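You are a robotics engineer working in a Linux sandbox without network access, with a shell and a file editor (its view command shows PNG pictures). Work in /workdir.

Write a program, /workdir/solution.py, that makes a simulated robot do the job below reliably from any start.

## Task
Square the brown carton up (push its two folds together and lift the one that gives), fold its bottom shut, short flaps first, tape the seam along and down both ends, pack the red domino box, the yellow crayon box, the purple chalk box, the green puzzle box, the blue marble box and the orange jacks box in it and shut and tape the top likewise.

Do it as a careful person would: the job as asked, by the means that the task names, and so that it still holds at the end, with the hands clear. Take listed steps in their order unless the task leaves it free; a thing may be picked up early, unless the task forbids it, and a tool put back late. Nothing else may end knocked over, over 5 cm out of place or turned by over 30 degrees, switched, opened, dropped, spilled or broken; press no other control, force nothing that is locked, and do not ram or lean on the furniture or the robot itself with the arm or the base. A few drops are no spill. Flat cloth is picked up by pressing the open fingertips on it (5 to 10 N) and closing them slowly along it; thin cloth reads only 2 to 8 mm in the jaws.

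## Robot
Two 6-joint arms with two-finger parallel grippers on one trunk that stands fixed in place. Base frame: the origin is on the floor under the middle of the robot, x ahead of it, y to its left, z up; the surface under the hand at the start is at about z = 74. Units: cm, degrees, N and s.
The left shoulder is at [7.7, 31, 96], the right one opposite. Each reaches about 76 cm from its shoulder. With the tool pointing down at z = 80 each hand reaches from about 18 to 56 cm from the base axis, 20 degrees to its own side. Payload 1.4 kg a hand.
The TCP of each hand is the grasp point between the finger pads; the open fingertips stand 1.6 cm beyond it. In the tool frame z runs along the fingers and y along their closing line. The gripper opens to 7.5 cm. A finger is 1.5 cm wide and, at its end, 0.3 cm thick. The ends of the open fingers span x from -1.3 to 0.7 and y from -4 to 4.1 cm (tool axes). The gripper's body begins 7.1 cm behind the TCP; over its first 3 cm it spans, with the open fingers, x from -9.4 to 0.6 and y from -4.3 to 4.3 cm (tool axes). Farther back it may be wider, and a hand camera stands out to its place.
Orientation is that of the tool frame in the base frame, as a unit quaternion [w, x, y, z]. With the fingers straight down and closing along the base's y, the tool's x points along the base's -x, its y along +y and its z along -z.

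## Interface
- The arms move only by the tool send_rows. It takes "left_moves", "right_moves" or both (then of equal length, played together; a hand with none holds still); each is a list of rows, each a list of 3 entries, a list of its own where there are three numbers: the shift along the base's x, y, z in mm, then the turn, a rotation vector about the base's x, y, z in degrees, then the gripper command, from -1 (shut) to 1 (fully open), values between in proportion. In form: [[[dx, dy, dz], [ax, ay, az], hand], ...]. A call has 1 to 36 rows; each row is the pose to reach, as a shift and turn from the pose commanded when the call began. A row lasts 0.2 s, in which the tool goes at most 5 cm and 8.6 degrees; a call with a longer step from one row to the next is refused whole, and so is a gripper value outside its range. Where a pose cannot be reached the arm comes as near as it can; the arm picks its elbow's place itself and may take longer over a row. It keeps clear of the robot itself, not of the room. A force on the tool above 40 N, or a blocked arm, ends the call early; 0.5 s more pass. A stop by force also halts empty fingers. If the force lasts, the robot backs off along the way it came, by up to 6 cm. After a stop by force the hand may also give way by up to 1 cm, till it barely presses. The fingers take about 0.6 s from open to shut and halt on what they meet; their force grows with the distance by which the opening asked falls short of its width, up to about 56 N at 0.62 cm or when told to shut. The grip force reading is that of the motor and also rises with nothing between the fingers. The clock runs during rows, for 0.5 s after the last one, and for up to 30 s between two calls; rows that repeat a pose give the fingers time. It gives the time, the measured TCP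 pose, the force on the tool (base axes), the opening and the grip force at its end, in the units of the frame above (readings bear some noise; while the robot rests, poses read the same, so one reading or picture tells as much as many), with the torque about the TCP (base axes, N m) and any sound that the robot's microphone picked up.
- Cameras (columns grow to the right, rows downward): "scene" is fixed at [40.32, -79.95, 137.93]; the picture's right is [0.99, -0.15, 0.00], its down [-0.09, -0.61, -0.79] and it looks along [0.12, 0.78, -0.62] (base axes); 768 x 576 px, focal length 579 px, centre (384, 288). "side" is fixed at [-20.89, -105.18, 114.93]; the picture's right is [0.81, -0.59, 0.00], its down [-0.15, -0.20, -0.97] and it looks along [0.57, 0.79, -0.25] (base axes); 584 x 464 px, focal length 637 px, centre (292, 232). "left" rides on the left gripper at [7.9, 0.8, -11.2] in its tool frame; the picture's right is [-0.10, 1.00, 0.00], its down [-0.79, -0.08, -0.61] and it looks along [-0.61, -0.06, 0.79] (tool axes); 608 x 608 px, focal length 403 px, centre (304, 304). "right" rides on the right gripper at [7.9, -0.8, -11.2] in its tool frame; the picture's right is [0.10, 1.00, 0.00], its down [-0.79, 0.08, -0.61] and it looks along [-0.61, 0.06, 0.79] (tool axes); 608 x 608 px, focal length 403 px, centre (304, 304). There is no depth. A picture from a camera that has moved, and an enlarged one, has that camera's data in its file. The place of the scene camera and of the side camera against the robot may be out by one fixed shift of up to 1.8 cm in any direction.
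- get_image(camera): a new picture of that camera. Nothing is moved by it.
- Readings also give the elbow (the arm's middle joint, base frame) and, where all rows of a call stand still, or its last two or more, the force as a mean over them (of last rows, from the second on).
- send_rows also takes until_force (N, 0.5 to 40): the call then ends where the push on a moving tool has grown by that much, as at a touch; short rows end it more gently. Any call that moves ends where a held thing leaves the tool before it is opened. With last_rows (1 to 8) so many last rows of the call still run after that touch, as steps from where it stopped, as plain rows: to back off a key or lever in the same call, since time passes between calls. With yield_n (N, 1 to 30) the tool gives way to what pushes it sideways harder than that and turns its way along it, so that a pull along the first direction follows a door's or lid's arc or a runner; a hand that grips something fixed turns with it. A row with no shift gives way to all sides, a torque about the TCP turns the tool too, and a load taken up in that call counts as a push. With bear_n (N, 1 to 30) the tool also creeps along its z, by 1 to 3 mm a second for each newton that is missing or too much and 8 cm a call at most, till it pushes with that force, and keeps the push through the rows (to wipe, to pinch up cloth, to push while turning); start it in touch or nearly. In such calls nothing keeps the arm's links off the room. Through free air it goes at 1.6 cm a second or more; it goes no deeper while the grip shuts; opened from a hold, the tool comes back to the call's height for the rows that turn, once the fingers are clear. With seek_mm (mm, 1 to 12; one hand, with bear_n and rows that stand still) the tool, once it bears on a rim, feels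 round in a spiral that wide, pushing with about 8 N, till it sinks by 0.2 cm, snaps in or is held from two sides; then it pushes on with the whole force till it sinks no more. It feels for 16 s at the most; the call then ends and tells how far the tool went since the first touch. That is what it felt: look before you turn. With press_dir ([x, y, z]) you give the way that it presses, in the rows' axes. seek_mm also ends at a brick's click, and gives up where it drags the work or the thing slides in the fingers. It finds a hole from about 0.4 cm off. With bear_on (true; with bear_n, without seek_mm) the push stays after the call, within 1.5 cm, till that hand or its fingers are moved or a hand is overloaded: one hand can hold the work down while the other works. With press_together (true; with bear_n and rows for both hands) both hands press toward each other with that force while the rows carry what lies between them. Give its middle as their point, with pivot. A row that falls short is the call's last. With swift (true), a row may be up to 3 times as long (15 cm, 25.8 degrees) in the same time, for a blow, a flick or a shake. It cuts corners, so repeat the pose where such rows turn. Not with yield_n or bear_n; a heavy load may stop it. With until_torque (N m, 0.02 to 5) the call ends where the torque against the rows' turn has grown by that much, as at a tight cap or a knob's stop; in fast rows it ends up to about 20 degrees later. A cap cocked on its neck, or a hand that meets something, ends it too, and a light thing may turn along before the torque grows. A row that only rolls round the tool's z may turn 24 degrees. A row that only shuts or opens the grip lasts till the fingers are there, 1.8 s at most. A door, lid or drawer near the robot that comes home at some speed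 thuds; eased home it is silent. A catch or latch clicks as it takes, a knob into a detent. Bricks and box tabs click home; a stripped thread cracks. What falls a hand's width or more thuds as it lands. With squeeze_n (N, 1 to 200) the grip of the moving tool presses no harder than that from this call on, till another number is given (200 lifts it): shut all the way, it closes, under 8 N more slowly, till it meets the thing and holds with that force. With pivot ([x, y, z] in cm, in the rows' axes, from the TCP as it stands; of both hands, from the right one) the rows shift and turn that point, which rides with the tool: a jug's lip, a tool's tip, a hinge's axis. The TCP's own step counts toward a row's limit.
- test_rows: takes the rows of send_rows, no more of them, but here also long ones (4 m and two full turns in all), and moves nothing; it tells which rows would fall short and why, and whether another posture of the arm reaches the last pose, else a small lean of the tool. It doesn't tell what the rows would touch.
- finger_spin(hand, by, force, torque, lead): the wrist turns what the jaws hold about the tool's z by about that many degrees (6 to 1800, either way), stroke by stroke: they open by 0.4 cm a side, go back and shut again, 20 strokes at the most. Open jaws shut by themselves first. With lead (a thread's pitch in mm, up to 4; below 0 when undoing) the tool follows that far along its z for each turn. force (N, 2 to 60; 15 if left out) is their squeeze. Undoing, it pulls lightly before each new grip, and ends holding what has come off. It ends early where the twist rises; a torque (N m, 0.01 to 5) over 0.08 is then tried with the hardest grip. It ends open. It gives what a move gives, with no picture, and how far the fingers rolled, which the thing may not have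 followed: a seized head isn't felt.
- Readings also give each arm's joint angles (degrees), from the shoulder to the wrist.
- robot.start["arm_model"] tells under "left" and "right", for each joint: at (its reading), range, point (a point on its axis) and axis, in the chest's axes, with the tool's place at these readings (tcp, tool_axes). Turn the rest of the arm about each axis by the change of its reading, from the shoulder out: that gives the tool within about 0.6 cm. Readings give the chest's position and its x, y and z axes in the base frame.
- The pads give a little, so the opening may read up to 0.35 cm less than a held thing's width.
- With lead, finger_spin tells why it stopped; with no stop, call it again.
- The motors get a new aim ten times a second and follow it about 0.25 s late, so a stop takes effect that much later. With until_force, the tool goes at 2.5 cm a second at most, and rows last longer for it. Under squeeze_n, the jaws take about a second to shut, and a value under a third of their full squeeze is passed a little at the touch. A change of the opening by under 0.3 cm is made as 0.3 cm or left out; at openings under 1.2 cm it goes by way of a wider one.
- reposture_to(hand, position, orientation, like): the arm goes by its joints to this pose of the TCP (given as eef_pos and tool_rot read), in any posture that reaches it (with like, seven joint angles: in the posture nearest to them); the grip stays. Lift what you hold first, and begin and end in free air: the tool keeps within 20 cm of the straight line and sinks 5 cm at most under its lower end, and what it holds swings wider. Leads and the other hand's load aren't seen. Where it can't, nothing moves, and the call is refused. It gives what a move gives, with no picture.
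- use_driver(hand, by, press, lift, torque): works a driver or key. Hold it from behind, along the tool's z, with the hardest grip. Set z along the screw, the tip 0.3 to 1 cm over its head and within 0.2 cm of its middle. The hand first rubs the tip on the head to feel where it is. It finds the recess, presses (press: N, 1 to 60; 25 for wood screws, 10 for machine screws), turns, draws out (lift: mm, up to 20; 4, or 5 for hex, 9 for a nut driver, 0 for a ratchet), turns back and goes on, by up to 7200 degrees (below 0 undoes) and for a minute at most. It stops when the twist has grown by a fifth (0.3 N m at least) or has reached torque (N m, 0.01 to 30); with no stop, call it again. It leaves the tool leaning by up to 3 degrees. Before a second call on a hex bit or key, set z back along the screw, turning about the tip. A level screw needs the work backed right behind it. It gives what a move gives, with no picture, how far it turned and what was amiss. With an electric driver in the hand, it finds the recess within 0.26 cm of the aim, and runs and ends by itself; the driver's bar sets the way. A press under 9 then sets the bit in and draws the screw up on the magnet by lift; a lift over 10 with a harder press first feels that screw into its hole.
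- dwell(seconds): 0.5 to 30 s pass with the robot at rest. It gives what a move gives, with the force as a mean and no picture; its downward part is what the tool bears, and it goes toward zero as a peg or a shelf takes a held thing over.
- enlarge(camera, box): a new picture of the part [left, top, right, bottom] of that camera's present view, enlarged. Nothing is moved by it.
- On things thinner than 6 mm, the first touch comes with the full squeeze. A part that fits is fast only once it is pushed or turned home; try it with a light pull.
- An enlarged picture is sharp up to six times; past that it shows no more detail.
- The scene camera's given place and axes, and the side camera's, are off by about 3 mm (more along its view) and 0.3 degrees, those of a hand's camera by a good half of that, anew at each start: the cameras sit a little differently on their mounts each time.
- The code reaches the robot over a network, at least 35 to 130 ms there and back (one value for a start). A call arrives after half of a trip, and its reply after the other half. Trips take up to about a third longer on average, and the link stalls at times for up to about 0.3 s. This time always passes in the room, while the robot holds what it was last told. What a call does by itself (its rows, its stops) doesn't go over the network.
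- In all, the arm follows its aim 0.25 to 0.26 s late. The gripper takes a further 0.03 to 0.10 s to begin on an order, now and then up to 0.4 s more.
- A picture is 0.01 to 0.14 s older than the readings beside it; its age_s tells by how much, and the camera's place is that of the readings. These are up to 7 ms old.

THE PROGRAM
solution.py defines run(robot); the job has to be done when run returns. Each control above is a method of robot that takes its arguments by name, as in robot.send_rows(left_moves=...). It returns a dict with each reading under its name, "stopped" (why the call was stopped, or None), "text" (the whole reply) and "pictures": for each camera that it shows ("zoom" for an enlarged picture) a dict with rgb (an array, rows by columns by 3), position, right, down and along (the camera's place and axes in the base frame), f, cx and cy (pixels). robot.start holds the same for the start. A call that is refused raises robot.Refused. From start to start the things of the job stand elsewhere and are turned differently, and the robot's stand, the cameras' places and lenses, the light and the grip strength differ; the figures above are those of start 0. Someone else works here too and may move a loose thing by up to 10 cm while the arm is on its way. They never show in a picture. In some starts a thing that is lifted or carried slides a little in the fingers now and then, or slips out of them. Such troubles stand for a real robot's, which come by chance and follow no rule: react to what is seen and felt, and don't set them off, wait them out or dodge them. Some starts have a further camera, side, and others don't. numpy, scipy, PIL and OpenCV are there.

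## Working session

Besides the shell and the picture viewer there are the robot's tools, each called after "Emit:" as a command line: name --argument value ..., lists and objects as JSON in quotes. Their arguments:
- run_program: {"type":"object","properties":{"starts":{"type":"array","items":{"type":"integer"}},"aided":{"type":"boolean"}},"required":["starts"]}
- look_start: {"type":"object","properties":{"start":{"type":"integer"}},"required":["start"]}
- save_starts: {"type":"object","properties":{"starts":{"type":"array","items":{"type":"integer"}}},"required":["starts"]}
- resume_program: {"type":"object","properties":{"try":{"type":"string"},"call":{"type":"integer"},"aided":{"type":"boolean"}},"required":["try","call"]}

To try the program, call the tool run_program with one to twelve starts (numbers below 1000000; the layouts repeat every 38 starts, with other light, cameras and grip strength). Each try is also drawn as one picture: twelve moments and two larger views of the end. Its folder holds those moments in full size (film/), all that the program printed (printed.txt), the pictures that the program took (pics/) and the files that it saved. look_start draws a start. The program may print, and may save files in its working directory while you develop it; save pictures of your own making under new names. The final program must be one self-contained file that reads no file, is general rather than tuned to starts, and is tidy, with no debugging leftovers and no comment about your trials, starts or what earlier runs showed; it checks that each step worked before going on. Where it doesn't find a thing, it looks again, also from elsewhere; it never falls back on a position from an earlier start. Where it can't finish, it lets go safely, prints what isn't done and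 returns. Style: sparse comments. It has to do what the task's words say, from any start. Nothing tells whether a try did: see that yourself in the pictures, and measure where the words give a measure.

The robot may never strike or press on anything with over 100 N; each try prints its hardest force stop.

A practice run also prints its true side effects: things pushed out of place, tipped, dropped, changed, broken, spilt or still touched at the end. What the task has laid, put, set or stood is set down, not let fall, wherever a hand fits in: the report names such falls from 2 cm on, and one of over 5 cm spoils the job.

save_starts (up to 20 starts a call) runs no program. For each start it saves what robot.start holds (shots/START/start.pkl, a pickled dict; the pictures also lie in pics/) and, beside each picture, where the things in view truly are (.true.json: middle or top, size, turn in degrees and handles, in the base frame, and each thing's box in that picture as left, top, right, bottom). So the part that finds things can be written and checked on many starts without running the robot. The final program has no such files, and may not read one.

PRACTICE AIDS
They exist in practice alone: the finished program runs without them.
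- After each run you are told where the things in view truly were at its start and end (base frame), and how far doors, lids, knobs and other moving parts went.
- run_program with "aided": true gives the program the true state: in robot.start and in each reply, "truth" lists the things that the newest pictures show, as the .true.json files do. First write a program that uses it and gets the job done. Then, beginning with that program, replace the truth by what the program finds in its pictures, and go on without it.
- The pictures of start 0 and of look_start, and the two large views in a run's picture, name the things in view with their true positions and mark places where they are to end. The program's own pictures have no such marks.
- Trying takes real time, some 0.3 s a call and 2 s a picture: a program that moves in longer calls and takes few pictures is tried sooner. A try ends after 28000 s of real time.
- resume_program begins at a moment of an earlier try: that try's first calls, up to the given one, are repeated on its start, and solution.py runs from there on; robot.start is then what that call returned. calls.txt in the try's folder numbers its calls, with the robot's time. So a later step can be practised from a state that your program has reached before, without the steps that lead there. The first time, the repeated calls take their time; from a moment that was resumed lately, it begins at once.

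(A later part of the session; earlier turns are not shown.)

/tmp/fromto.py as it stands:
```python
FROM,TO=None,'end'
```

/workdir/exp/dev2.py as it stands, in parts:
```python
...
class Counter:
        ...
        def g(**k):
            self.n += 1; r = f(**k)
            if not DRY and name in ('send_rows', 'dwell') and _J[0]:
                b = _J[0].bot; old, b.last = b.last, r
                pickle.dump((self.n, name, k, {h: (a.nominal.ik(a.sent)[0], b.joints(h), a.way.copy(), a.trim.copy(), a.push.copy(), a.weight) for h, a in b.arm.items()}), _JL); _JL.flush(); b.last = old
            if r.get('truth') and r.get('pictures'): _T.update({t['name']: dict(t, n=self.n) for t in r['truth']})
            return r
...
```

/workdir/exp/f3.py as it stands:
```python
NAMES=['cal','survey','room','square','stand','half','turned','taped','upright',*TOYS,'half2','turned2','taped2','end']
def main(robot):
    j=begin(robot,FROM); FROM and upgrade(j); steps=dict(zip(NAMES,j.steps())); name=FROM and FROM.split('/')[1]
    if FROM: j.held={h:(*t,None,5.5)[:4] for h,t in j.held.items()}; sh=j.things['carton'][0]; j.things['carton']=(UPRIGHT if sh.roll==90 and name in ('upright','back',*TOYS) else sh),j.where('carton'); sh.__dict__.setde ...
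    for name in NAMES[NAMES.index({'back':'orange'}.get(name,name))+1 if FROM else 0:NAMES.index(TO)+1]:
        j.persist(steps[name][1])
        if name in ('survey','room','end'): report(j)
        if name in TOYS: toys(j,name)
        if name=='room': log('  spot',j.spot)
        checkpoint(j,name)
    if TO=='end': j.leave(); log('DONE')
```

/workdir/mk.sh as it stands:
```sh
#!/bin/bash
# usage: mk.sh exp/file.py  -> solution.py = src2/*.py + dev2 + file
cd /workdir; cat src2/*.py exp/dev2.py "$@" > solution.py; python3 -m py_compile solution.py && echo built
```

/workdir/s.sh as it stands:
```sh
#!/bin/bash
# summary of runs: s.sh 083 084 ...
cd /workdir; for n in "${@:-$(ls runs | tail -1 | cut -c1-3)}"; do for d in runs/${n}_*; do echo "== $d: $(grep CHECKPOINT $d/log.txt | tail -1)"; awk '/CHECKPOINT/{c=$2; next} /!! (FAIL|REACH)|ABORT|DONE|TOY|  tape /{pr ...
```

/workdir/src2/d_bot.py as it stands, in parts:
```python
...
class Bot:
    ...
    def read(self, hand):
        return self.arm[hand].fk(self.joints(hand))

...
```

```bash
cd /workdir; EX="TOY" ./s.sh | cut -c1-170
```

```text
== runs/096_start0: CHECKPOINT taped call 548 t 836.4 real 803
  [stand]  tape [ 6.3 13.8] rips 8 True
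  [half]  !! FAIL slide:1576>clamp:1550 stopped in row 2 (left hand): the arm was blocked (hand on something outside); the commanded pose is
  [half]  !! FAIL slide:1576>clamp:1550 stopped in row 4 (left hand): the arm was blocked (hand on something outside); the commanded pose is
  [half]  !! FAIL slide:1576>clamp:1550 stopped in row 2 (left hand): the arm was blocked (hand on something outside); the commanded pose is
  [turned]  tape [ 6.3 21.3] rips 9 True
  [taped]  !! FAIL turn_over:2267>tumble:1979 the carton has slipped out of the hands
  [taped]  !! FAIL turn_over:2267>tumble:1979 the carton has slipped out of the hands
  [taped]  !! FAIL turn_over:2267>tumble:1979 the carton has slipped out of the hands
  [taped]  !! FAIL turn_over:2267>tumble:1979 the carton has slipped out of the hands
  [taped]  !! FAIL turn_over:2267>tumble:1979 the carton has slipped out of the hands
  [taped]ABORT Failure('the carton has slipped out of the hands') [('main', 2603), ('persist', 2376), ('turn_over', 2267), ('tumble', 1979)]
== runs/096_start1: CHECKPOINT taped call 585 t 948.0 real 821
  [stand]  tape [ 6.3 15.8] rips 8 True
  [half]  !! FAIL slide:1576>clamp:1550 stopped in row 2 (left hand): the arm was blocked (hand on something outside); the commanded pose is
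  [half]  !! FAIL slide:1576>clamp:1550 stopped in row 3 (left hand): the arm was blocked (hand on something outside); the commanded pose is
  [turned]  tape [ 6.3 21.3] rips 9 True
  [taped]  !! FAIL set_on_end:2017>send:717 left hand would fall short: row 1, 2 (row 1: the arm would meet the robot's body; short by 0.8 cm an
  [taped]  !! FAIL recover:2361>see_carton:1147 the carton is not to be seen as it should be
  [taped]  !! FAIL recover:2361>see_carton:1147 the carton is not to be seen as it should be
  [taped]  !! FAIL recover:2361>see_carton:1147 the carton is not to be seen as it should be
  [taped]  !! FAIL recover:2361>see_carton:1147 the carton is not to be seen as it should be
  [taped]ABORT Failure('the carton is not to be seen as it should be') [('main', 2603), ('persist', 2375), ('recover', 2361), ('_seen', 2504), ('see_carton', 1147), ('exp
== runs/096_start2: CHECKPOINT taped call 561 t 879.1 real 781
  [stand]  tape [ 5.8 16.3] rips 8 True
  [half]  !! FAIL slide:1576>clamp:1550 stopped in row 2 (left hand): the arm was blocked (hand on something outside); the commanded pose is
  [turned]  tape [ 6.8 21.3] rips 9 True
  [taped]  !! FAIL turn_over:2267>tumble:1979 the carton has slipped out of the hands
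  [taped]  !! FAIL turn_over:2267>tumble:1979 the carton has slipped out of the hands
  [taped]  !! FAIL turn_over:2267>tumble:1979 the carton has slipped out of the hands
  [taped]  !! FAIL turn_over:2267>tumble:1979 the carton has slipped out of the hands
  [taped]  !! FAIL turn_over:2267>tumble:1979 the carton has slipped out of the hands
  [taped]ABORT Failure('the carton has slipped out of the hands') [('main', 2603), ('persist', 2376), ('turn_over', 2267), ('tumble', 1979)]
== runs/096_start3: CHECKPOINT orange call 1125 t 1800.0 real 1494
  [stand]  tape [ 6.3 16.3] rips 9 True
  [half]  !! FAIL slide:1576>clamp:1550 stopped in row 4 (left hand): the arm was blocked (hand on something outside); the commanded pose is
  [turned]  tape [ 6.3 21.3] rips 8 True
  [taped]  !! FAIL turn_over:2267>tumble:1979 the carton has slipped out of the hands
  [taped]  !! FAIL turn_over:2267>tumble:1979 the carton has slipped out of the hands
  [taped]  !! FAIL set_on_end:2017>send:717 left hand would fall short: row 1, 2 (row 1: the arm would meet the robot's body; short by 0.8 cm an
  [taped]  !! FAIL set_on_end:2014>approach:1460 the carton has moved
  [orange]  !! FAIL fold_and_tape:2253>fold_far_flap:2136 stopped in row 4 (right hand): the force on the tool passed its limit at 40 N (the readings are from
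  [orange]  !! FAIL fold_and_tape:2253>fold_far_flap:2147 the fingers have missed the far flap's end
  [orange]  !! FAIL fold_and_tape:2253>fold_far_flap:2147 the fingers have missed the far flap's end
  [orange]  !! FAIL fold_and_tape:2253>fold_far_flap:2147 the fingers have missed the far flap's end
  [orange]  !! FAIL fold_and_tape:2253>fold_far_flap:2147 the fingers have missed the far flap's end
  [orange]ABORT Failure("the fingers have missed the far flap's end") [('main', 2603), ('persist', 2376), ('fold_and_tape', 2253), ('fold_far_flap', 2147), ('expect', 38)
== runs/096_start4: CHECKPOINT half2 call 1546 t 2590.8 real 2180
  [survey]  !! FAIL put:1318>travel:883 stopped in row 6 (left hand): the held thing left the tool; the commanded pose is now the measured o
  [survey]  !! FAIL take:1257>plan:1309 the purple has moved
  [survey]  !! FAIL put:1318>travel:883 stopped in row 5 (left hand): the held thing left the tool; the commanded pose is now the measured o
  [stand]  tape [ 5.8 14.3] rips 9 True
  [half]  !! FAIL slide:1576>clamp:1550 stopped in row 3 (left hand): the arm was blocked (hand on something outside); the commanded pose is
  [half]  !! FAIL slide:1576>clamp:1550 stopped in row 4 (left hand): the arm was blocked (hand on something outside); the commanded pose is
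  [half]  !! FAIL slide:1576>clamp:1550 stopped in row 5 (left hand): the arm was blocked (hand on something outside); the commanded pose is
  [half]  !! FAIL slide:1576>clamp:1550 stopped in row 2 (left hand): the arm was blocked (hand on something outside); the commanded pose is
  [turned]  tape [ 6.3 21.3] rips 8 True
  [yellow]  !! FAIL put:1318>travel:883 stopped in row 13 (left hand): the held thing left the tool; the commanded pose is now the measured 
  [yellow]  !! FAIL take:1257>plan:1309 the purple has moved
  [blue]  !! FAIL pack:2344>move_toy:1447 the orange box cannot be moved
  [orange]  tape [ 6.8 16.3] rips 10 True
  [half2]  !! FAIL slide:1576>clamp:1550 stopped in row 3 (left hand): the arm was blocked; the commanded pose is now the measured one
  [half2]  !! FAIL slide:1576>clamp:1550 stopped in row 4 (left hand): the arm was blocked (hand on something outside); the commanded pose is
  [half2]  !! FAIL slide:1576>clamp:1550 stopped in row 5 (left hand): the arm was blocked (hand on something outside); the commanded pose is
  [half2]  !! FAIL slide:1576>clamp:1550 stopped in row 4 (left hand): the arm was blocked (hand on something outside); the commanded pose is
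  [half2]  !! FAIL slide:1576>clamp:1550 stopped in row 4 (left hand): the arm was blocked (hand on something outside); the commanded pose is
  [half2]ABORT Failure('stopped in row 4 (left hand): the arm was blocked (hand on something outside); the commanded pose is now the measured one') [('main', 2603), ('per
== runs/096_start5: CHECKPOINT cal call 56 t 86.3 real 72
== runs/096_start6: CHECKPOINT stand call 212 t 370.1 real 313
  [stand]  !! FAIL put:1318>travel:883 stopped in row 8 (right hand): the held thing left the tool; the commanded pose is now the measured 
  [stand]  !! FAIL push_short_flaps:2092>approach:1460 the carton has moved
  [stand]  !! FAIL spread_long_flaps:2058>approach:1460 the carton has moved
  [stand]  !! FAIL clamp:1540>approach:1460 the carton has moved
  [stand]  !! FAIL clamp:1540>approach:1460 the carton has moved
  [stand]  !! FAIL clamp:1540>approach:1460 the carton has moved
  [stand]  !! FAIL clamp:1540>approach:1460 the carton has moved
  [stand]  !! FAIL clamp:1540>approach:1460 the carton has moved
  [stand]  !! FAIL clamp:1540>approach:1460 the carton has moved
  [stand]ABORT Moved('the carton has moved') [('main', 2603), ('persist', 2376), ('fold_and_tape', 2245), ('slide', 1576), ('<genexpr>', 1576), ('clamp', 1540), ('approac
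== runs/096_start7: CHECKPOINT end call 1658 t 2780.7 real 2501
  [stand]  tape [ 5.8 16.3] rips 9 True
  [half]  !! FAIL slide:1576>clamp:1550 stopped in row 1 (left hand): the arm was blocked (hand on something outside); the commanded pose is
  [half]  !! FAIL slide:1576>clamp:1550 stopped in row 4 (left hand): the arm was blocked (hand on something outside); the commanded pose is
  [turned]  !! FAIL strip:1764>travel:883 stopped in row 9 (right hand): the held thing left the tool; the commanded pose is now the measured 
  [turned]  tape [ 5.8 21.3] rips 8 True
  [orange]  !! FAIL fold_and_tape:2253>fold_far_flap:2136 stopped in row 4 (right hand): the force on the tool passed its limit at 42 N (the readings are from
  [orange]  tape [ 6.8 15.8] rips 11 True
  [half2]  !! FAIL slide:1576>clamp:1550 stopped in row 2 (left hand): the arm was blocked (hand on something outside); the commanded pose is
  [half2]  !! FAIL slide:1576>clamp:1550 stopped in row 3 (left hand): the arm was blocked (hand on something outside); the commanded pose is
  [turned2]  tape [ 6.8 21.3] rips 11 True
  [end]DONE
== runs/096_start8: CHECKPOINT end call 1766 t 2865.8 real 2710
  [stand]  tape [ 6.3 16.8] rips 8 True
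  [half]  !! FAIL slide:1576>clamp:1550 stopped in row 3 (left hand): the arm was blocked; the commanded pose is now the measured one
  [half]  !! FAIL slide:1576>clamp:1550 stopped in row 4 (left hand): the arm was blocked (hand on something outside); the commanded pose is
  [half]  !! FAIL slide:1576>clamp:1550 stopped in row 4 (left hand): the arm was blocked; the commanded pose is now the measured one
  [turned]  !! FAIL strip:1764>travel:883 stopped in row 24 (right hand): the held thing left the tool; the commanded pose is now the measured
  [turned]  tape [ 6.3 21.3] rips 8 True
  [orange]  !! FAIL strip:1764>travel:883 stopped in row 31 (right hand): the held thing left the tool; the commanded pose is now the measured
  [orange]  tape [ 6.8 15.8] rips 11 True
  [half2]  !! FAIL slide:1576>clamp:1550 stopped in row 3 (left hand): the arm was blocked (hand on something outside); the commanded pose is
  [half2]  !! FAIL slide:1576>clamp:1550 stopped in row 3 (left hand): the arm was blocked (hand on something outside); the commanded pose is
  [half2]  !! FAIL slide:1576>clamp:1550 stopped in row 2 (left hand): the arm was blocked (hand on something outside); the commanded pose is
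  [half2]  !! FAIL slide:1576>clamp:1550 stopped in row 2 (left hand): the arm was blocked (hand on something outside); the commanded pose is
  [turned2]  tape [ 6.8 21.3] rips 11 True
  [taped2]  !! FAIL put:1318>travel:883 stopped in row 16 (right hand): the held thing left the tool; the commanded pose is now the measured
  [end]DONE
== runs/096_start9: CHECKPOINT end call 1602 t 2383.2 real 2274
  [stand]  !! FAIL fold_and_tape:2253>fold_far_flap:2136 stopped in row 4 (right hand): the arm was blocked; the commanded pose is now the measured one
  [stand]  tape [ 6.3 14.3] rips 7 True
  [half]  !! FAIL slide:1576>clamp:1550 stopped in row 4 (left hand): the arm was blocked (hand on something outside); the commanded pose is
  [turned]  tape [ 6.3 21.3] rips 9 True
  [taped]  !! FAIL turn_over:2267>tumble:1979 the carton has slipped out of the hands
  [purple]  !! FAIL take:1257>plan:1309 the green has moved
  [orange]  tape [ 6.8 15.8] rips 11 True
  [half2]  !! FAIL slide:1576>clamp:1550 stopped in row 2 (left hand): the arm was blocked; the commanded pose is now the measured one
  [half2]  !! FAIL slide:1576>clamp:1550 stopped in row 6 (left hand): the arm was blocked; the commanded pose is now the measured one
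  [turned2]  tape [ 6.8 21.3] rips 10 True
  [end]DONE
```

```bash
cd /workdir && cat runs/096_start5/printed.txt | tail -5; tail -3 runs/096_start5/log.txt | cut -c1-200; tail -2 runs/096_start5/calls.txt | cut -c1-200; grep -n "clamp:15[45]" runs/096_start9/trace.txt | sed -n '4,22p' | cut -c1-200; grep -B1 -A1 "STOP" runs/096_start9/log.txt | sed -n '5,8p' | cut -c1-200; cat dev/rows.py
```

```text
  found carton 0 (42.5,-25.2,-68) None
  cal sllllllllrrrrrrrrs [0 2 2 1 2 2 3 2 1 2 2 4 2 5 2 3 4 0] (43.1,-24.1,-67) [-0.2  0.3  0.4  0.3 -0.2 -5.9] [-0.4  0.4  0.6  2.8 -0.  -2.6]
CHECKPOINT cal call 56 t 86.3 real 72
56 86.4 s enlarge
57 94.9 s send_rows
268:422 slide:1576>clamp:1550 l [37.4 -2.4 85.5] e[-0.4  0.4 -0.8] r2 w0.0 p[  5. -10.  -0.] r [ 48.9 -22.2  86.9] e[-0.1  0.5  0.7] r2 w0.0 p[-5. 10. -0.]
269:423 slide:1576>clamp:1550 l [36.3 -3.4 85.5] e[-0.   0.6 -0.8] r2 w0.0 p[ 7. -9. -0.] r [ 50.1 -21.6  87.2] e[-0.1  0.3  0.9] r2 w0.0 p[-7.  9. -0.]
270:424 slide:1576>clamp:1550 l [35.3 -4.8 85.6] e[-0.2  0.4 -0.7] r1 w0.0 p[ 7. -8. -0.] r [ 51.1 -21.4  87.2] e[0.1 0.3 0.9] r2 w0.0 p[-7.  8. -0.]
271:425 slide:1576>clamp:1550 l [35.  -5.2 85.6] e[-0.1  0.4 -0.7] r1 w0.0 p[ 8. -8. -0.] r [ 51.3 -21.2  87.1] e[0.  0.2 0.8] r2 w0.0 p[-8.  8. -0.]
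272:426 slide:1576>clamp:1552 l [34.5 -4.6 85.3] e[-0.1  0.2 -0.2] r0 w0.0 r [ 51.7 -21.1  86.3] e[-0.   0.4  0.8] r2 w0.0
273:427 slide:1576>clamp:1553 l [32.9 -3.1 90.7] e[0.1 0.1 0.2] r0 w0.0 r [ 53.8 -22.9  90.8] e[0.4 0.2 0.3] r2 w0.0
281:445 slide:1576>clamp:1541 l [50.8 -5.  85.9] e[0.3 0.2 0.4] r1 w0.0 r [ 36.6 -19.3  85.4] e[-0.   0.1 -0.1] r0 w0.0
282:446 clamp:1542>settle:802 l [50.4 -5.4 85.7] e[-0.  -0.2  0.2] r0 w0.0
283:447 clamp:1542>settle:802 l [50.3 -5.1 85.3] e[-0.2  0.1 -0.2] r1 w0.0
284:448 clamp:1542>settle:802 l [50.5 -5.2 85.4] e[ 0.1  0.  -0.1] r0 w0.0
285:449 slide:1576>clamp:1543 l [48.9 -6.8 85. ] e[-0.6 -0.6 -0.5] r1 w0.0 p[-8. -8. -0.] r [ 37.5 -18.   85.9] e[-0.2  0.2  0.4] r1 w0.0 p[ 8.  8. -0.]
286:450 slide:1576>clamp:1550 l [45.3 -4.7 84.9] e[-1.   0.3 -1.4] r3 w0.0 p[ -4. -10.  -0.] r [ 41.7 -20.3  86.9] e[ 1.3 -0.4  0.6] r3 w0.0 p[ 4. 10. -0.]
287:451 slide:1576>clamp:1550 l [39.8 -5.7 84.8] e[-3.3 -1.  -1.5] r8 w0.0 p[  0. -11.  -0.] r [ 45.4 -20.3  87.9] e[2.  0.4 1.6] r5 w0.0 p[-0. 11. -0.]
288:452 slide:1576>clamp:1550 l [37.9 -6.2 84.8] e[0. 0. 0.] r0 w0.0 r [ 47.1 -19.6  87.3] e[0. 0. 0.] r0 w0.0
302:478 slide:1576>clamp:1541 l [53.1 -4.5 85.5] e[-0.2 -0.2  0. ] r0 w0.0 r [ 31.7 -20.4  85.6] e[-0.2  0.   0.1] r1 w0.0
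303:479 clamp:1542>settle:802 l [53.2 -4.3 85.1] e[-0.1  0.  -0.4] r1 w0.0 r [ 32.  -20.3  85.5] e[0.  0.1 0. ] r0 w0.0
304:480 clamp:1542>settle:802 l [53.2 -4.3 85. ] e[-0.1  0.  -0.5] r1 w0.0
305:481 clamp:1542>settle:802 l [53.3 -4.3 85.3] e[ 0.1 -0.  -0.2] r0 w0.0
306:482 slide:1576>clamp:1543 l [51.7 -5.8 84.9] e[-0.3 -0.6 -0.6] r1 w0.0 p[-9. -7. -0.] r [ 33. -19.  86.] e[-0.1  0.5  0.5] r2 w0.0 p[ 9.  7. -0.]
  see slide:1576>clamp:1554 (43.0,-13.0,-44)->(43.5,-12.4,-44) r-90 w90 n828 sh0.59 sc0.43 v3 | [37.0, -17.8, 86.1] yaw -44.0 tilt 90 wall 87.4 bbf=90 fbf=90 ftf=5 lbf=90 rbf=90
  !! STOP slide:1576>clamp:1550 stopped in row 4 (left hand): the arm was blocked (hand on something outside); the commanded pose is now the measured one
  !! FAIL slide:1576>clamp:1550 stopped in row 4 (left hand): the arm was blocked (hand on something outside); the commanded pose is
--
import pickle,numpy as np,sys
np.set_printoptions(precision=1,suppress=True,linewidth=200)
G={}; exec(open('/workdir/src2/a_kin.py').read(),G)
def load(p):
    f=open(p,'rb'); out=[]
    while True:
        try: out.append(pickle.load(f))
        except EOFError: return out
J={r[0]:r for r in load(f'/workdir/runs/{sys.argv[1]}/joints.pk')}; h=sys.argv[2]
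for n in map(int,sys.argv[3:]):
    r=J[n]; L=G['Linkage'](h); T0=L.fk(r[3][h][0]); print(n,'from',r[3][h][0],'ended',r[3][h][1]); R=r[2][h+'_moves']
    for k,row in enumerate(R):
        T=G['pose'](T0[:3,3]+np.array(row[0])/10,G['from_rotvec'](np.array(row[1]))@T0[:3,:3]); q,m=L.ik(T)
        if k%max(1,len(R)//6)==0: print('  ',k+1,q,round(m,1))
```

```bash
cd /workdir && cat > dev/clamps.py <<'EOF'
import re,sys,glob,numpy as np
def vecs(l): return [np.array(list(map(float,m.split()))) for m in re.findall(r'\[([^\]]*)\]',l.split('heard')[0])]
for d in sorted(glob.glob(f'/workdir/runs/{sys.argv[1]}_*')):
    log=open(d+'/log.txt').read(); ck={m[1]:int(m[2]) for m in re.finditer(r'CHECKPOINT (\w+) call (\d+)',log)}
    cur=None; out=[]
    for l in open(d+'/trace.txt'):
        m=re.match(r'(\d+) \S*>clamp:(\d+) ',l)
        if not m: continue
        v=vecs(l)
        if len(v)==6:
            if cur is None: cur=dict(n=int(m[1]),dist=np.linalg.norm(v[0]-v[3]),a0=np.degrees(np.arctan2(*(v[0]-v[3])[1::-1])),F=np.linalg.norm(v[2]),ahead=[],ez=[])
            line=v[0]-v[3]; g=line-v[1]+v[4]; cur['ahead'].append(np.degrees(np.arctan2(line[1],line[0])-np.arctan2(g[1],g[0]))); cur['a1']=np.degrees(np.arctan2(g[1],g[0])); cur['ez'].append((v[1][2],v[4][2]))
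        elif cur:
            blocked=not np.any(v[1]) and not np.any(v[3])
            print(d[-2:],cur['n'],'L' if cur['n']>ck.get('orange',1e9) else 'e','d%.0f F%.0f'%(cur['dist'],cur['F']),'%.0f>%.0f'%(cur['a0'],cur['a1']),np.round(cur['ahead']).astype(int),'ez',np.round(cur['ez'][-1],1),'BLOCK'*blocked); cur=None
EOF
python3 dev/clamps.py 096 | grep "^t[4789]" | awk '{print}' | head -70
```

```text
t4 533 e d22 F11 83>119 [ 0 -2 -3] ez [-0.3  0.3] BLOCK
t4 566 e d15 F11 35>75 [ 1 14 16] ez [-1.1  0.9] BLOCK
t4 600 e d15 F11 97>100 [-3] ez [ 0.8 -0.2] BLOCK
t4 629 e d15 F11 109>130 [-3 -4 -4] ez [0.6 0.4] BLOCK
t4 662 e d22 F11 39>91 [-1  0  0  0 -1  0] ez [0.5 0. ] 
t4 791 e d23 F11 99>94 [-1 -4 -4 -1] ez [ 0.9 -1. ] 
t4 839 e d22 F11 88>91 [-3 -2 -2 -1  0] ez [ 1.2 -0.5] 
t4 1304 L d23 F11 88>95 [-2 -6 -6 -4 -2] ez [ 0.4 -0.5] 
t4 1557 L d22 F11 91>114 [-1 -3] ez [ 0.2 -0.3] BLOCK
t4 1589 L d15 F11 36>74 [ 3 12 17] ez [-1.8  0.2] BLOCK
t4 1622 L d15 F11 95>98 [-2] ez [ 0.7 -0.2] BLOCK
t4 1653 L d16 F11 107>110 [-4] ez [ 1.4 -0.4] BLOCK
t4 1682 L d16 F10 105>108 [-4] ez [ 1.4 -0.1] BLOCK
t7 371 e d22 F11 88>134 [ 0  1 -1 -2  0] ez [-0.2  0.9] BLOCK
t7 405 e d16 F11 47>90 [ 2  8 22] ez [-1.6  1.5] BLOCK
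t7 436 e d23 F11 37>90 [1 2 1 1 0 0] ez [0.1 0.5] 
t7 465 e d23 F11 101>92 [ 1 -2 -2 -1] ez [-0.3 -0.2] 
t7 491 e d23 F11 95>90 [0 0 0 0] ez [ 0.2 -0.2] 
t7 656 e d23 F11 102>93 [ 1  2 -3 -2] ez [ 1.7 -0.4] 
t7 704 e d23 F11 89>89 [-2  2  2  1  2] ez [ 0.6 -0.2] 
t7 1079 L d23 F11 92>92 [-1 -3 -2 -2 -1] ez [ 0.3 -0.9] 
t7 1233 L d23 F11 81>84 [-1  5  6  5] ez [-0.5  0.2] 
t7 1392 L d22 F11 85>128 [-1 -2 -2 -2] ez [ 0.1 -0.1] BLOCK
t7 1426 L d16 F11 44>98 [ 2  7 12  9] ez [-1.3 -0.3] BLOCK
t7 1458 L d16 F11 115>143 [-2 -2 -8 -6] ez [0.9 0. ] 
t7 1484 L d23 F11 48>84 [2 7 6 6 4] ez [-2.2 -0.1] 
t7 1512 L d23 F11 85>91 [ 1  2 -1  2] ez [-0.1  0.5] 
t8 393 e d22 F11 85>119 [0 1 0] ez [-1.5  1.3] BLOCK
t8 426 e d15 F11 36>96 [ 0  7 14  7] ez [-1.2  0.3] BLOCK
t8 461 e d15 F11 103>109 [-6] ez [ 1.3 -1. ] BLOCK
t8 492 e d23 F11 31>91 [0 1 2 2 0 0] ez [0.1 0.1] 
t8 520 e d23 F11 92>90 [ 0 -1  0  0] ez [ 0.6 -0. ] 
t8 733 e d23 F11 99>88 [-1 -8  2 -3] ez [ 1.6 -0.6] 
t8 773 e d23 F11 88>90 [-2  2  2  1 -1] ez [ 1.7 -0.6] 
t8 1128 L d23 F11 86>93 [-2 -3 -2 -2 -1] ez [ 0.2 -0.9] 
t8 1458 L d22 F11 91>125 [-3 -3 -2] ez [0.1 0. ] BLOCK
t8 1491 L d16 F11 47>80 [ 4 18 26] ez [-1.9  1.2] BLOCK
t8 1522 L d16 F11 110>124 [-2 -5] ez [0.6 0.2] BLOCK
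t8 1554 L d16 F11 113>135 [-2 -2 -7] ez [0.2 0.2] BLOCK
t8 1587 L d22 F11 47>90 [ 2  0  1  0 -1] ez [-0.4 -0.1] 
t8 1615 L d23 F11 83>91 [ 0  4 -1  0] ez [-0.1  0.5] 
t9 420 e d23 F11 86>136 [ 0  1  1 -1  0  0] ez [-0.7  0.8] 
t9 449 e d16 F11 44>91 [-1  9 20] ez [-1.5  1.6] BLOCK
t9 482 e d23 F11 35>89 [-2  1  2  3  1  0] ez [-0.5 -0.1] 
t9 618 e d23 F11 110>91 [ 0  5 -1 -1] ez [ 0.4 -0.4] 
t9 664 e d23 F11 100>91 [-1 -2 -1 -1] ez [ 0.3 -0.9] 
t9 704 e d23 F11 89>90 [-2  2  2  0  0] ez [ 1.4 -0.4] 
t9 1069 L d23 F11 89>90 [ 0  0 -1  0  1] ez [-0.1 -1. ] 
t9 1321 L d23 F11 90>134 [-2 -3 -3 -4] ez [0.3 0.1] BLOCK
t9 1355 L d16 F11 53>92 [ 6 12  9] ez [-1.6  0.1] BLOCK
t9 1386 L d16 F11 114>141 [-2 -1 -5 -2] ez [0.1 0.3] 
t9 1412 L d23 F11 46>91 [ 2 -2  0 -1 -1] ez [-0.5  0. ] 
t9 1440 L d23 F11 85>89 [2 4 2 1] ez [-0.3  0.5] 
```

```bash
cd /workdir && for r in 096_start0 096_start2 096_start7 088_start1; do echo == $r; grep ">tumble:" runs/$r/trace.txt | sed -n '2,8p' | sed 's/turn_over:[0-9]*>//; s/ p\[[^]]*\]//g' | cut -c1-150; done; grep "tumble\|set_on_end" runs/096_start[134789]/log.txt | grep see | sed 's/runs.096_//; s/log.txt: *see//; s/turn_over:[0-9]*>//' | cut -c1-110; grep -n "def squeeze(F)" -A1 runs/088_start1/solution.py
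```

```text
== 096_start0
560 tumble:1972 l [41.6 -1.5 88.1] e[-0.3 -0.5  0.8] r3 w5.59 r [ 41.9 -23.9  88.5] e[0.2 0.4 0.6] r2 w0.0
561 tumble:1976 l [41.9 -1.3 92.3] e[ 0.   0.2 -0.1] r1 w5.61 r [ 42.  -23.6  93.4] e[0.3 0.2 0.4] r2 w0.0
562 tumble:1976 l [42.4 -6.7 94.9] e[-1.7 -3.2  2.9] r10 w5.61 r [ 43.8 -22.5  95.7] e[-0.4  3.4  2.7] r6 w0.0
563 tumble:1978 l [44.2  1.1 93.2] e[ 0.2 -0.3  0.2] r1 w5.61 r [ 44.  -30.5  94.5] e[-0.3  0.3  0.6] r2 w0.0
611 tumble:1970 l [41.2 -0.1 87.3] e[0.1 0.1 0. ] r0 w5.59 r [ 40.8 -25.7  87.1] e[-0.5  0.1 -0.8] r1 w0.0
615 tumble:1972 l [40.9 -1.7 88. ] e[-0.2 -0.3  0.8] r2 w5.59 r [ 41.2 -24.2  88.5] e[-0.   0.5  0.6] r2 w0.0
616 tumble:1976 l [41.5 -1.6 92.5] e[0.3 0.2 0.1] r1 w5.59 r [ 41.6 -24.   93.4] e[0.4 0.3 0.4] r2 w0.0
== 096_start2
573 tumble:1972 l [41.6 -1.4 87.8] e[-0.4 -0.2  0.5] r2 w5.64 r [ 41.6 -24.   88.4] e[0.3 0.3 0.5] r2 w0.0
574 tumble:1976 l [41.6 -1.3 90.9] e[-0.3  0.1 -1.5] r3 w5.64 r [ 41.2 -23.7  93.2] e[-0.2  0.4  0.2] r2 w0.0
575 tumble:1976 l [42.2 -6.7 94.9] e[-1.9 -3.3  3. ] r10 w5.64 r [ 43.2 -23.1  95.2] e[-0.8  3.   2.2] r6 w0.0
576 tumble:1978 l [44.2  0.8 93. ] e[ 0.1 -0.6  0. ] r1 w5.64 r [ 43.5 -30.7  93.9] e[-0.5  0.2 -0.1] r2 w0.0
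626 tumble:1970 l [41.4  0.3 87.2] e[ 0.1  0.4 -0.1] r1 w5.58 r [ 41.8 -25.4  87.2] e[-0.2  0.3 -0.7] r1 w0.0
629 tumble:1972 l [40.8 -1.6 87.8] e[-0.5 -0.3  0.5] r2 w5.58 r [ 42.4 -24.2  88.6] e[0.4 0.3 0.7] r2 w0.0
630 tumble:1976 l [40.5 -1.5 90.3] e[-0.9  0.  -2.1] r4 w5.61 r [ 41.9 -23.7  93.5] e[-0.   0.6  0.6] r1 w0.0
== 096_start7
633 tumble:1972 l [41.8 -1.5 87.9] e[-0.2 -0.5  0.6] r2 w5.6 r [ 43.  -23.8  88.5] e[0.3 0.4 0.7] r2 w0.0
634 tumble:1976 l [41.5 -1.5 91.7] e[-0.5 -0.1 -0.7] r2 w5.6 r [ 43.3 -23.5  93.4] e[0.7 0.2 0.5] r3 w0.0
635 tumble:1976 l [41.3 -4.3 90.6] e[-2.9 -0.8 -1.5] r6 w5.63 r [ 46.1 -25.   94.2] e[1.2 0.8 1.4] r5 w0.0
636 tumble:1976 l [43.8 -6.3 91.1] e[-2.3 -0.7 -0.9] r5 w5.63 r [ 48.4 -27.4  94.8] e[1.2 0.5 1.9] r5 w0.0
637 tumble:1976 l [46.9 -8.6 93.6] e[-1.2 -0.9  1.5] r4 w5.63 r [ 50.3 -30.   93.8] e[ 0.9 -0.   0.8] r4 w0.0
638 tumble:1980 l [46.6 -8.6 84.5] e[-1.5 -0.9  1.4] r5 w5.63 r [ 50.5 -29.9  84.8] e[1.  0.  0.9] r4 w0.0
639 tumble:1981 l [47.3 -5.7 82.4] e[-0.8 -0.  -0.7] r2 w5.6 r [ 49.6 -31.8  84.5] e[0.1 0.1 0.6] r1 w0.0
== 088_start1
631 tumble:1877 l [41.3 -1.5 87.6] e[-0.3 -0.1  0.3] r1 w5.61 r [ 41.  -24.1  88.1] e[-0.1  0.4  0.2] r1 w0.0
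632 tumble:1880 l [41.6 -1.4 91.9] e[-0.   0.2 -0.5] r1 w5.61 r [ 41.5 -24.   93. ] e[0.4 0.2 0. ] r2 w0.0
633 tumble:1881 l [47.9 -7.7 92.1] e[-0.2 -0.2  0.1] r2 w5.61 r [ 50.  -30.4  93.4] e[ 0.5 -0.2  0.5] r2 w0.0
634 tumble:1882 l [47.9 -7.7 83.6] e[-0.2 -0.1  0.6] r1 w5.61 r [ 49.5 -30.4  84.5] e[ 0.1 -0.2  0.5] r2 w0.0
635 tumble:1883 l [48.  -5.9 83. ] e[-0.1 -0.1 -0.1] r0 w5.61 r [ 50.  -32.2  84.4] e[ 0.5 -0.2  0.5] r2 w0.0
636 tumble:1884 l [47.9 -2.7 84.7] e[-0.2  0.1 -0.7] r1 w5.61 r [ 49.4 -35.2  86.1] e[-0.1 -0.3 -0.2] r1 w0.0
start1/ stand:2032>set_on_end:2024 (43.0,-13.0,-90)->(43.2,-11.9,-87) r-90 w90 n954 sh0.70 sc0.51 v3 | [35.8, 
start1/ tumble:1983 (47.0,-19.0,-90)->(45.6,-19.2,-82) r-180 w90 n349 sh0.83 sc0.67 v1 | [45.8, -19.1, 74.2] y
start3/ stand:2032>set_on_end:2024 (43.0,-13.0,-90)->(43.6,-12.7,-90) r-90 w90 n375 sh0.85 sc0.46 v1 | [35.7, 
start3/ tumble:1983 (47.0,-19.0,-90)->(46.3,-18.9,-83) r-180 w90 n333 sh0.87 sc0.64 v1 | [46.1, -19.4, 74.2] y
start4/ stand:2032>set_on_end:2024 (43.0,-13.0,-90)->(43.4,-12.9,-90) r-90 w90 n403 sh0.93 sc0.63 v1 | [36.2, 
start4/ tumble:1983 (47.0,-19.0,-90)->(45.0,-19.0,-80) r-180 w90 n328 sh0.88 sc0.52 v1 | [45.6, -20.1, 74.2] y
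start4/ set_on_end:2024 (43.0,-13.0,-90)->(43.0,-12.9,-89) r90 w90 n680 sh0.49 sc0.21 v3 | [35.9, -13.9, 78.7]
start7/ stand:2032>set_on_end:2024 (43.0,-13.0,-90)->(42.9,-12.6,-90) r-90 w90 n415 sh0.94 sc0.53 v1 | [35.3, 
start7/ tumble:1983 (47.0,-19.0,-90)->(43.9,-18.8,-79) r-180 w90 n225 sh0.93 sc0.57 v1 | [44.1, -19.8, 74.2] y
start7/ set_on_end:2024 (43.0,-13.0,-90)->(43.4,-13.1,-89) r90 w90 n858 sh0.65 sc0.40 v3 | [35.8, -14.0, 78.7]
start8/ stand:2032>set_on_end:2024 (43.0,-13.0,-90)->(43.5,-12.9,-90) r-90 w90 n368 sh0.90 sc0.47 v1 | [35.8, 
start8/ tumble:1983 (47.0,-19.0,-90)->(45.3,-19.1,-80) r-180 w90 n334 sh0.83 sc0.63 v1 | [45.4, -19.6, 74.2] y
start8/ set_on_end:2024 (43.0,-13.0,-90)->(43.7,-13.4,-90) r90 w90 n850 sh0.60 sc0.32 v3 | [36.1, -13.8, 78.7]
start9/ stand:2032>set_on_end:2024 (43.0,-13.0,-90)->(43.4,-12.5,-90) r-90 w90 n355 sh0.87 sc0.47 v1 | [34.7, 
start9/ tumble:1983 (47.0,-19.0,-90)->(44.8,-19.4,-80) r-180 w90 n217 sh0.85 sc0.71 v1 | [43.8, -20.1, 74.2] y
start9/ set_on_end:2024 (43.0,-13.0,-90)->(43.3,-12.6,-90) r90 w90 n826 sh0.58 sc0.31 v3 | [34.7, -13.3, 78.7]
1870:        def squeeze(F):
1871-            return {"left": 5.5 * F[:3, 0], "right": -5.5 * F[:3, 0]}
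```

```bash
cd /workdir && ls && wc -l src2/*.py && cat go.sh && cat s.sh && ls runs | tail -30
```

```text
__pycache__
dev
dry.sh
exp
go.sh
l.sh
mk.sh
o.sh
pics
runs
s.sh
shots
solution.py
src
src2
start0
t.sh
v.sh
   208 src2/a_kin.py
   288 src2/b_see.py
    68 src2/c_things.py
   404 src2/d_bot.py
    76 src2/e_cal.py
   154 src2/f_look.py
   380 src2/g_hand.py
   227 src2/h_gun.py
   609 src2/i_job.py
  2414 total
#!/bin/bash
# usage: go.sh FROM|- TO [file]
cd /workdir; f=$([ "$1" = - ] && echo None || echo "'$1'"); echo "FROM,TO=$f,'$2'" > /tmp/fromto.py; ./mk.sh ${3:-exp/f3.py} /tmp/fromto.py
[ "$1" != - ] && grep "CHECKPOINT ${1#*/} " runs/${1%/*}/log.txt
#!/bin/bash
# summary of runs: s.sh 083 084 ...
cd /workdir; for n in "${@:-$(ls runs | tail -1 | cut -c1-3)}"; do for d in runs/${n}_*; do echo "== $d: $(grep CHECKPOINT $d/log.txt | tail -1)"; awk '/CHECKPOINT/{c=$2; next} /!! (FAIL|REACH)|ABORT|DONE|TOY|  tape /{print "  [" c "]" substr($0,1,175)}' $d/log.txt | grep -v "${EX:-zzzz}"; done; done
083_start8
084_start4
085_start4
086_start4
087_start4
088_start1
088_start2
088_start3
088_start4
088_start5
088_start6
088_start7
088_start8
089_start2
090_start1
091_start1
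092_start3
093_start3
094_start1
095_start1
096_start0
096_start1
096_start2
096_start3
096_start4
096_start5
096_start6
096_start7
096_start8
096_start9
```

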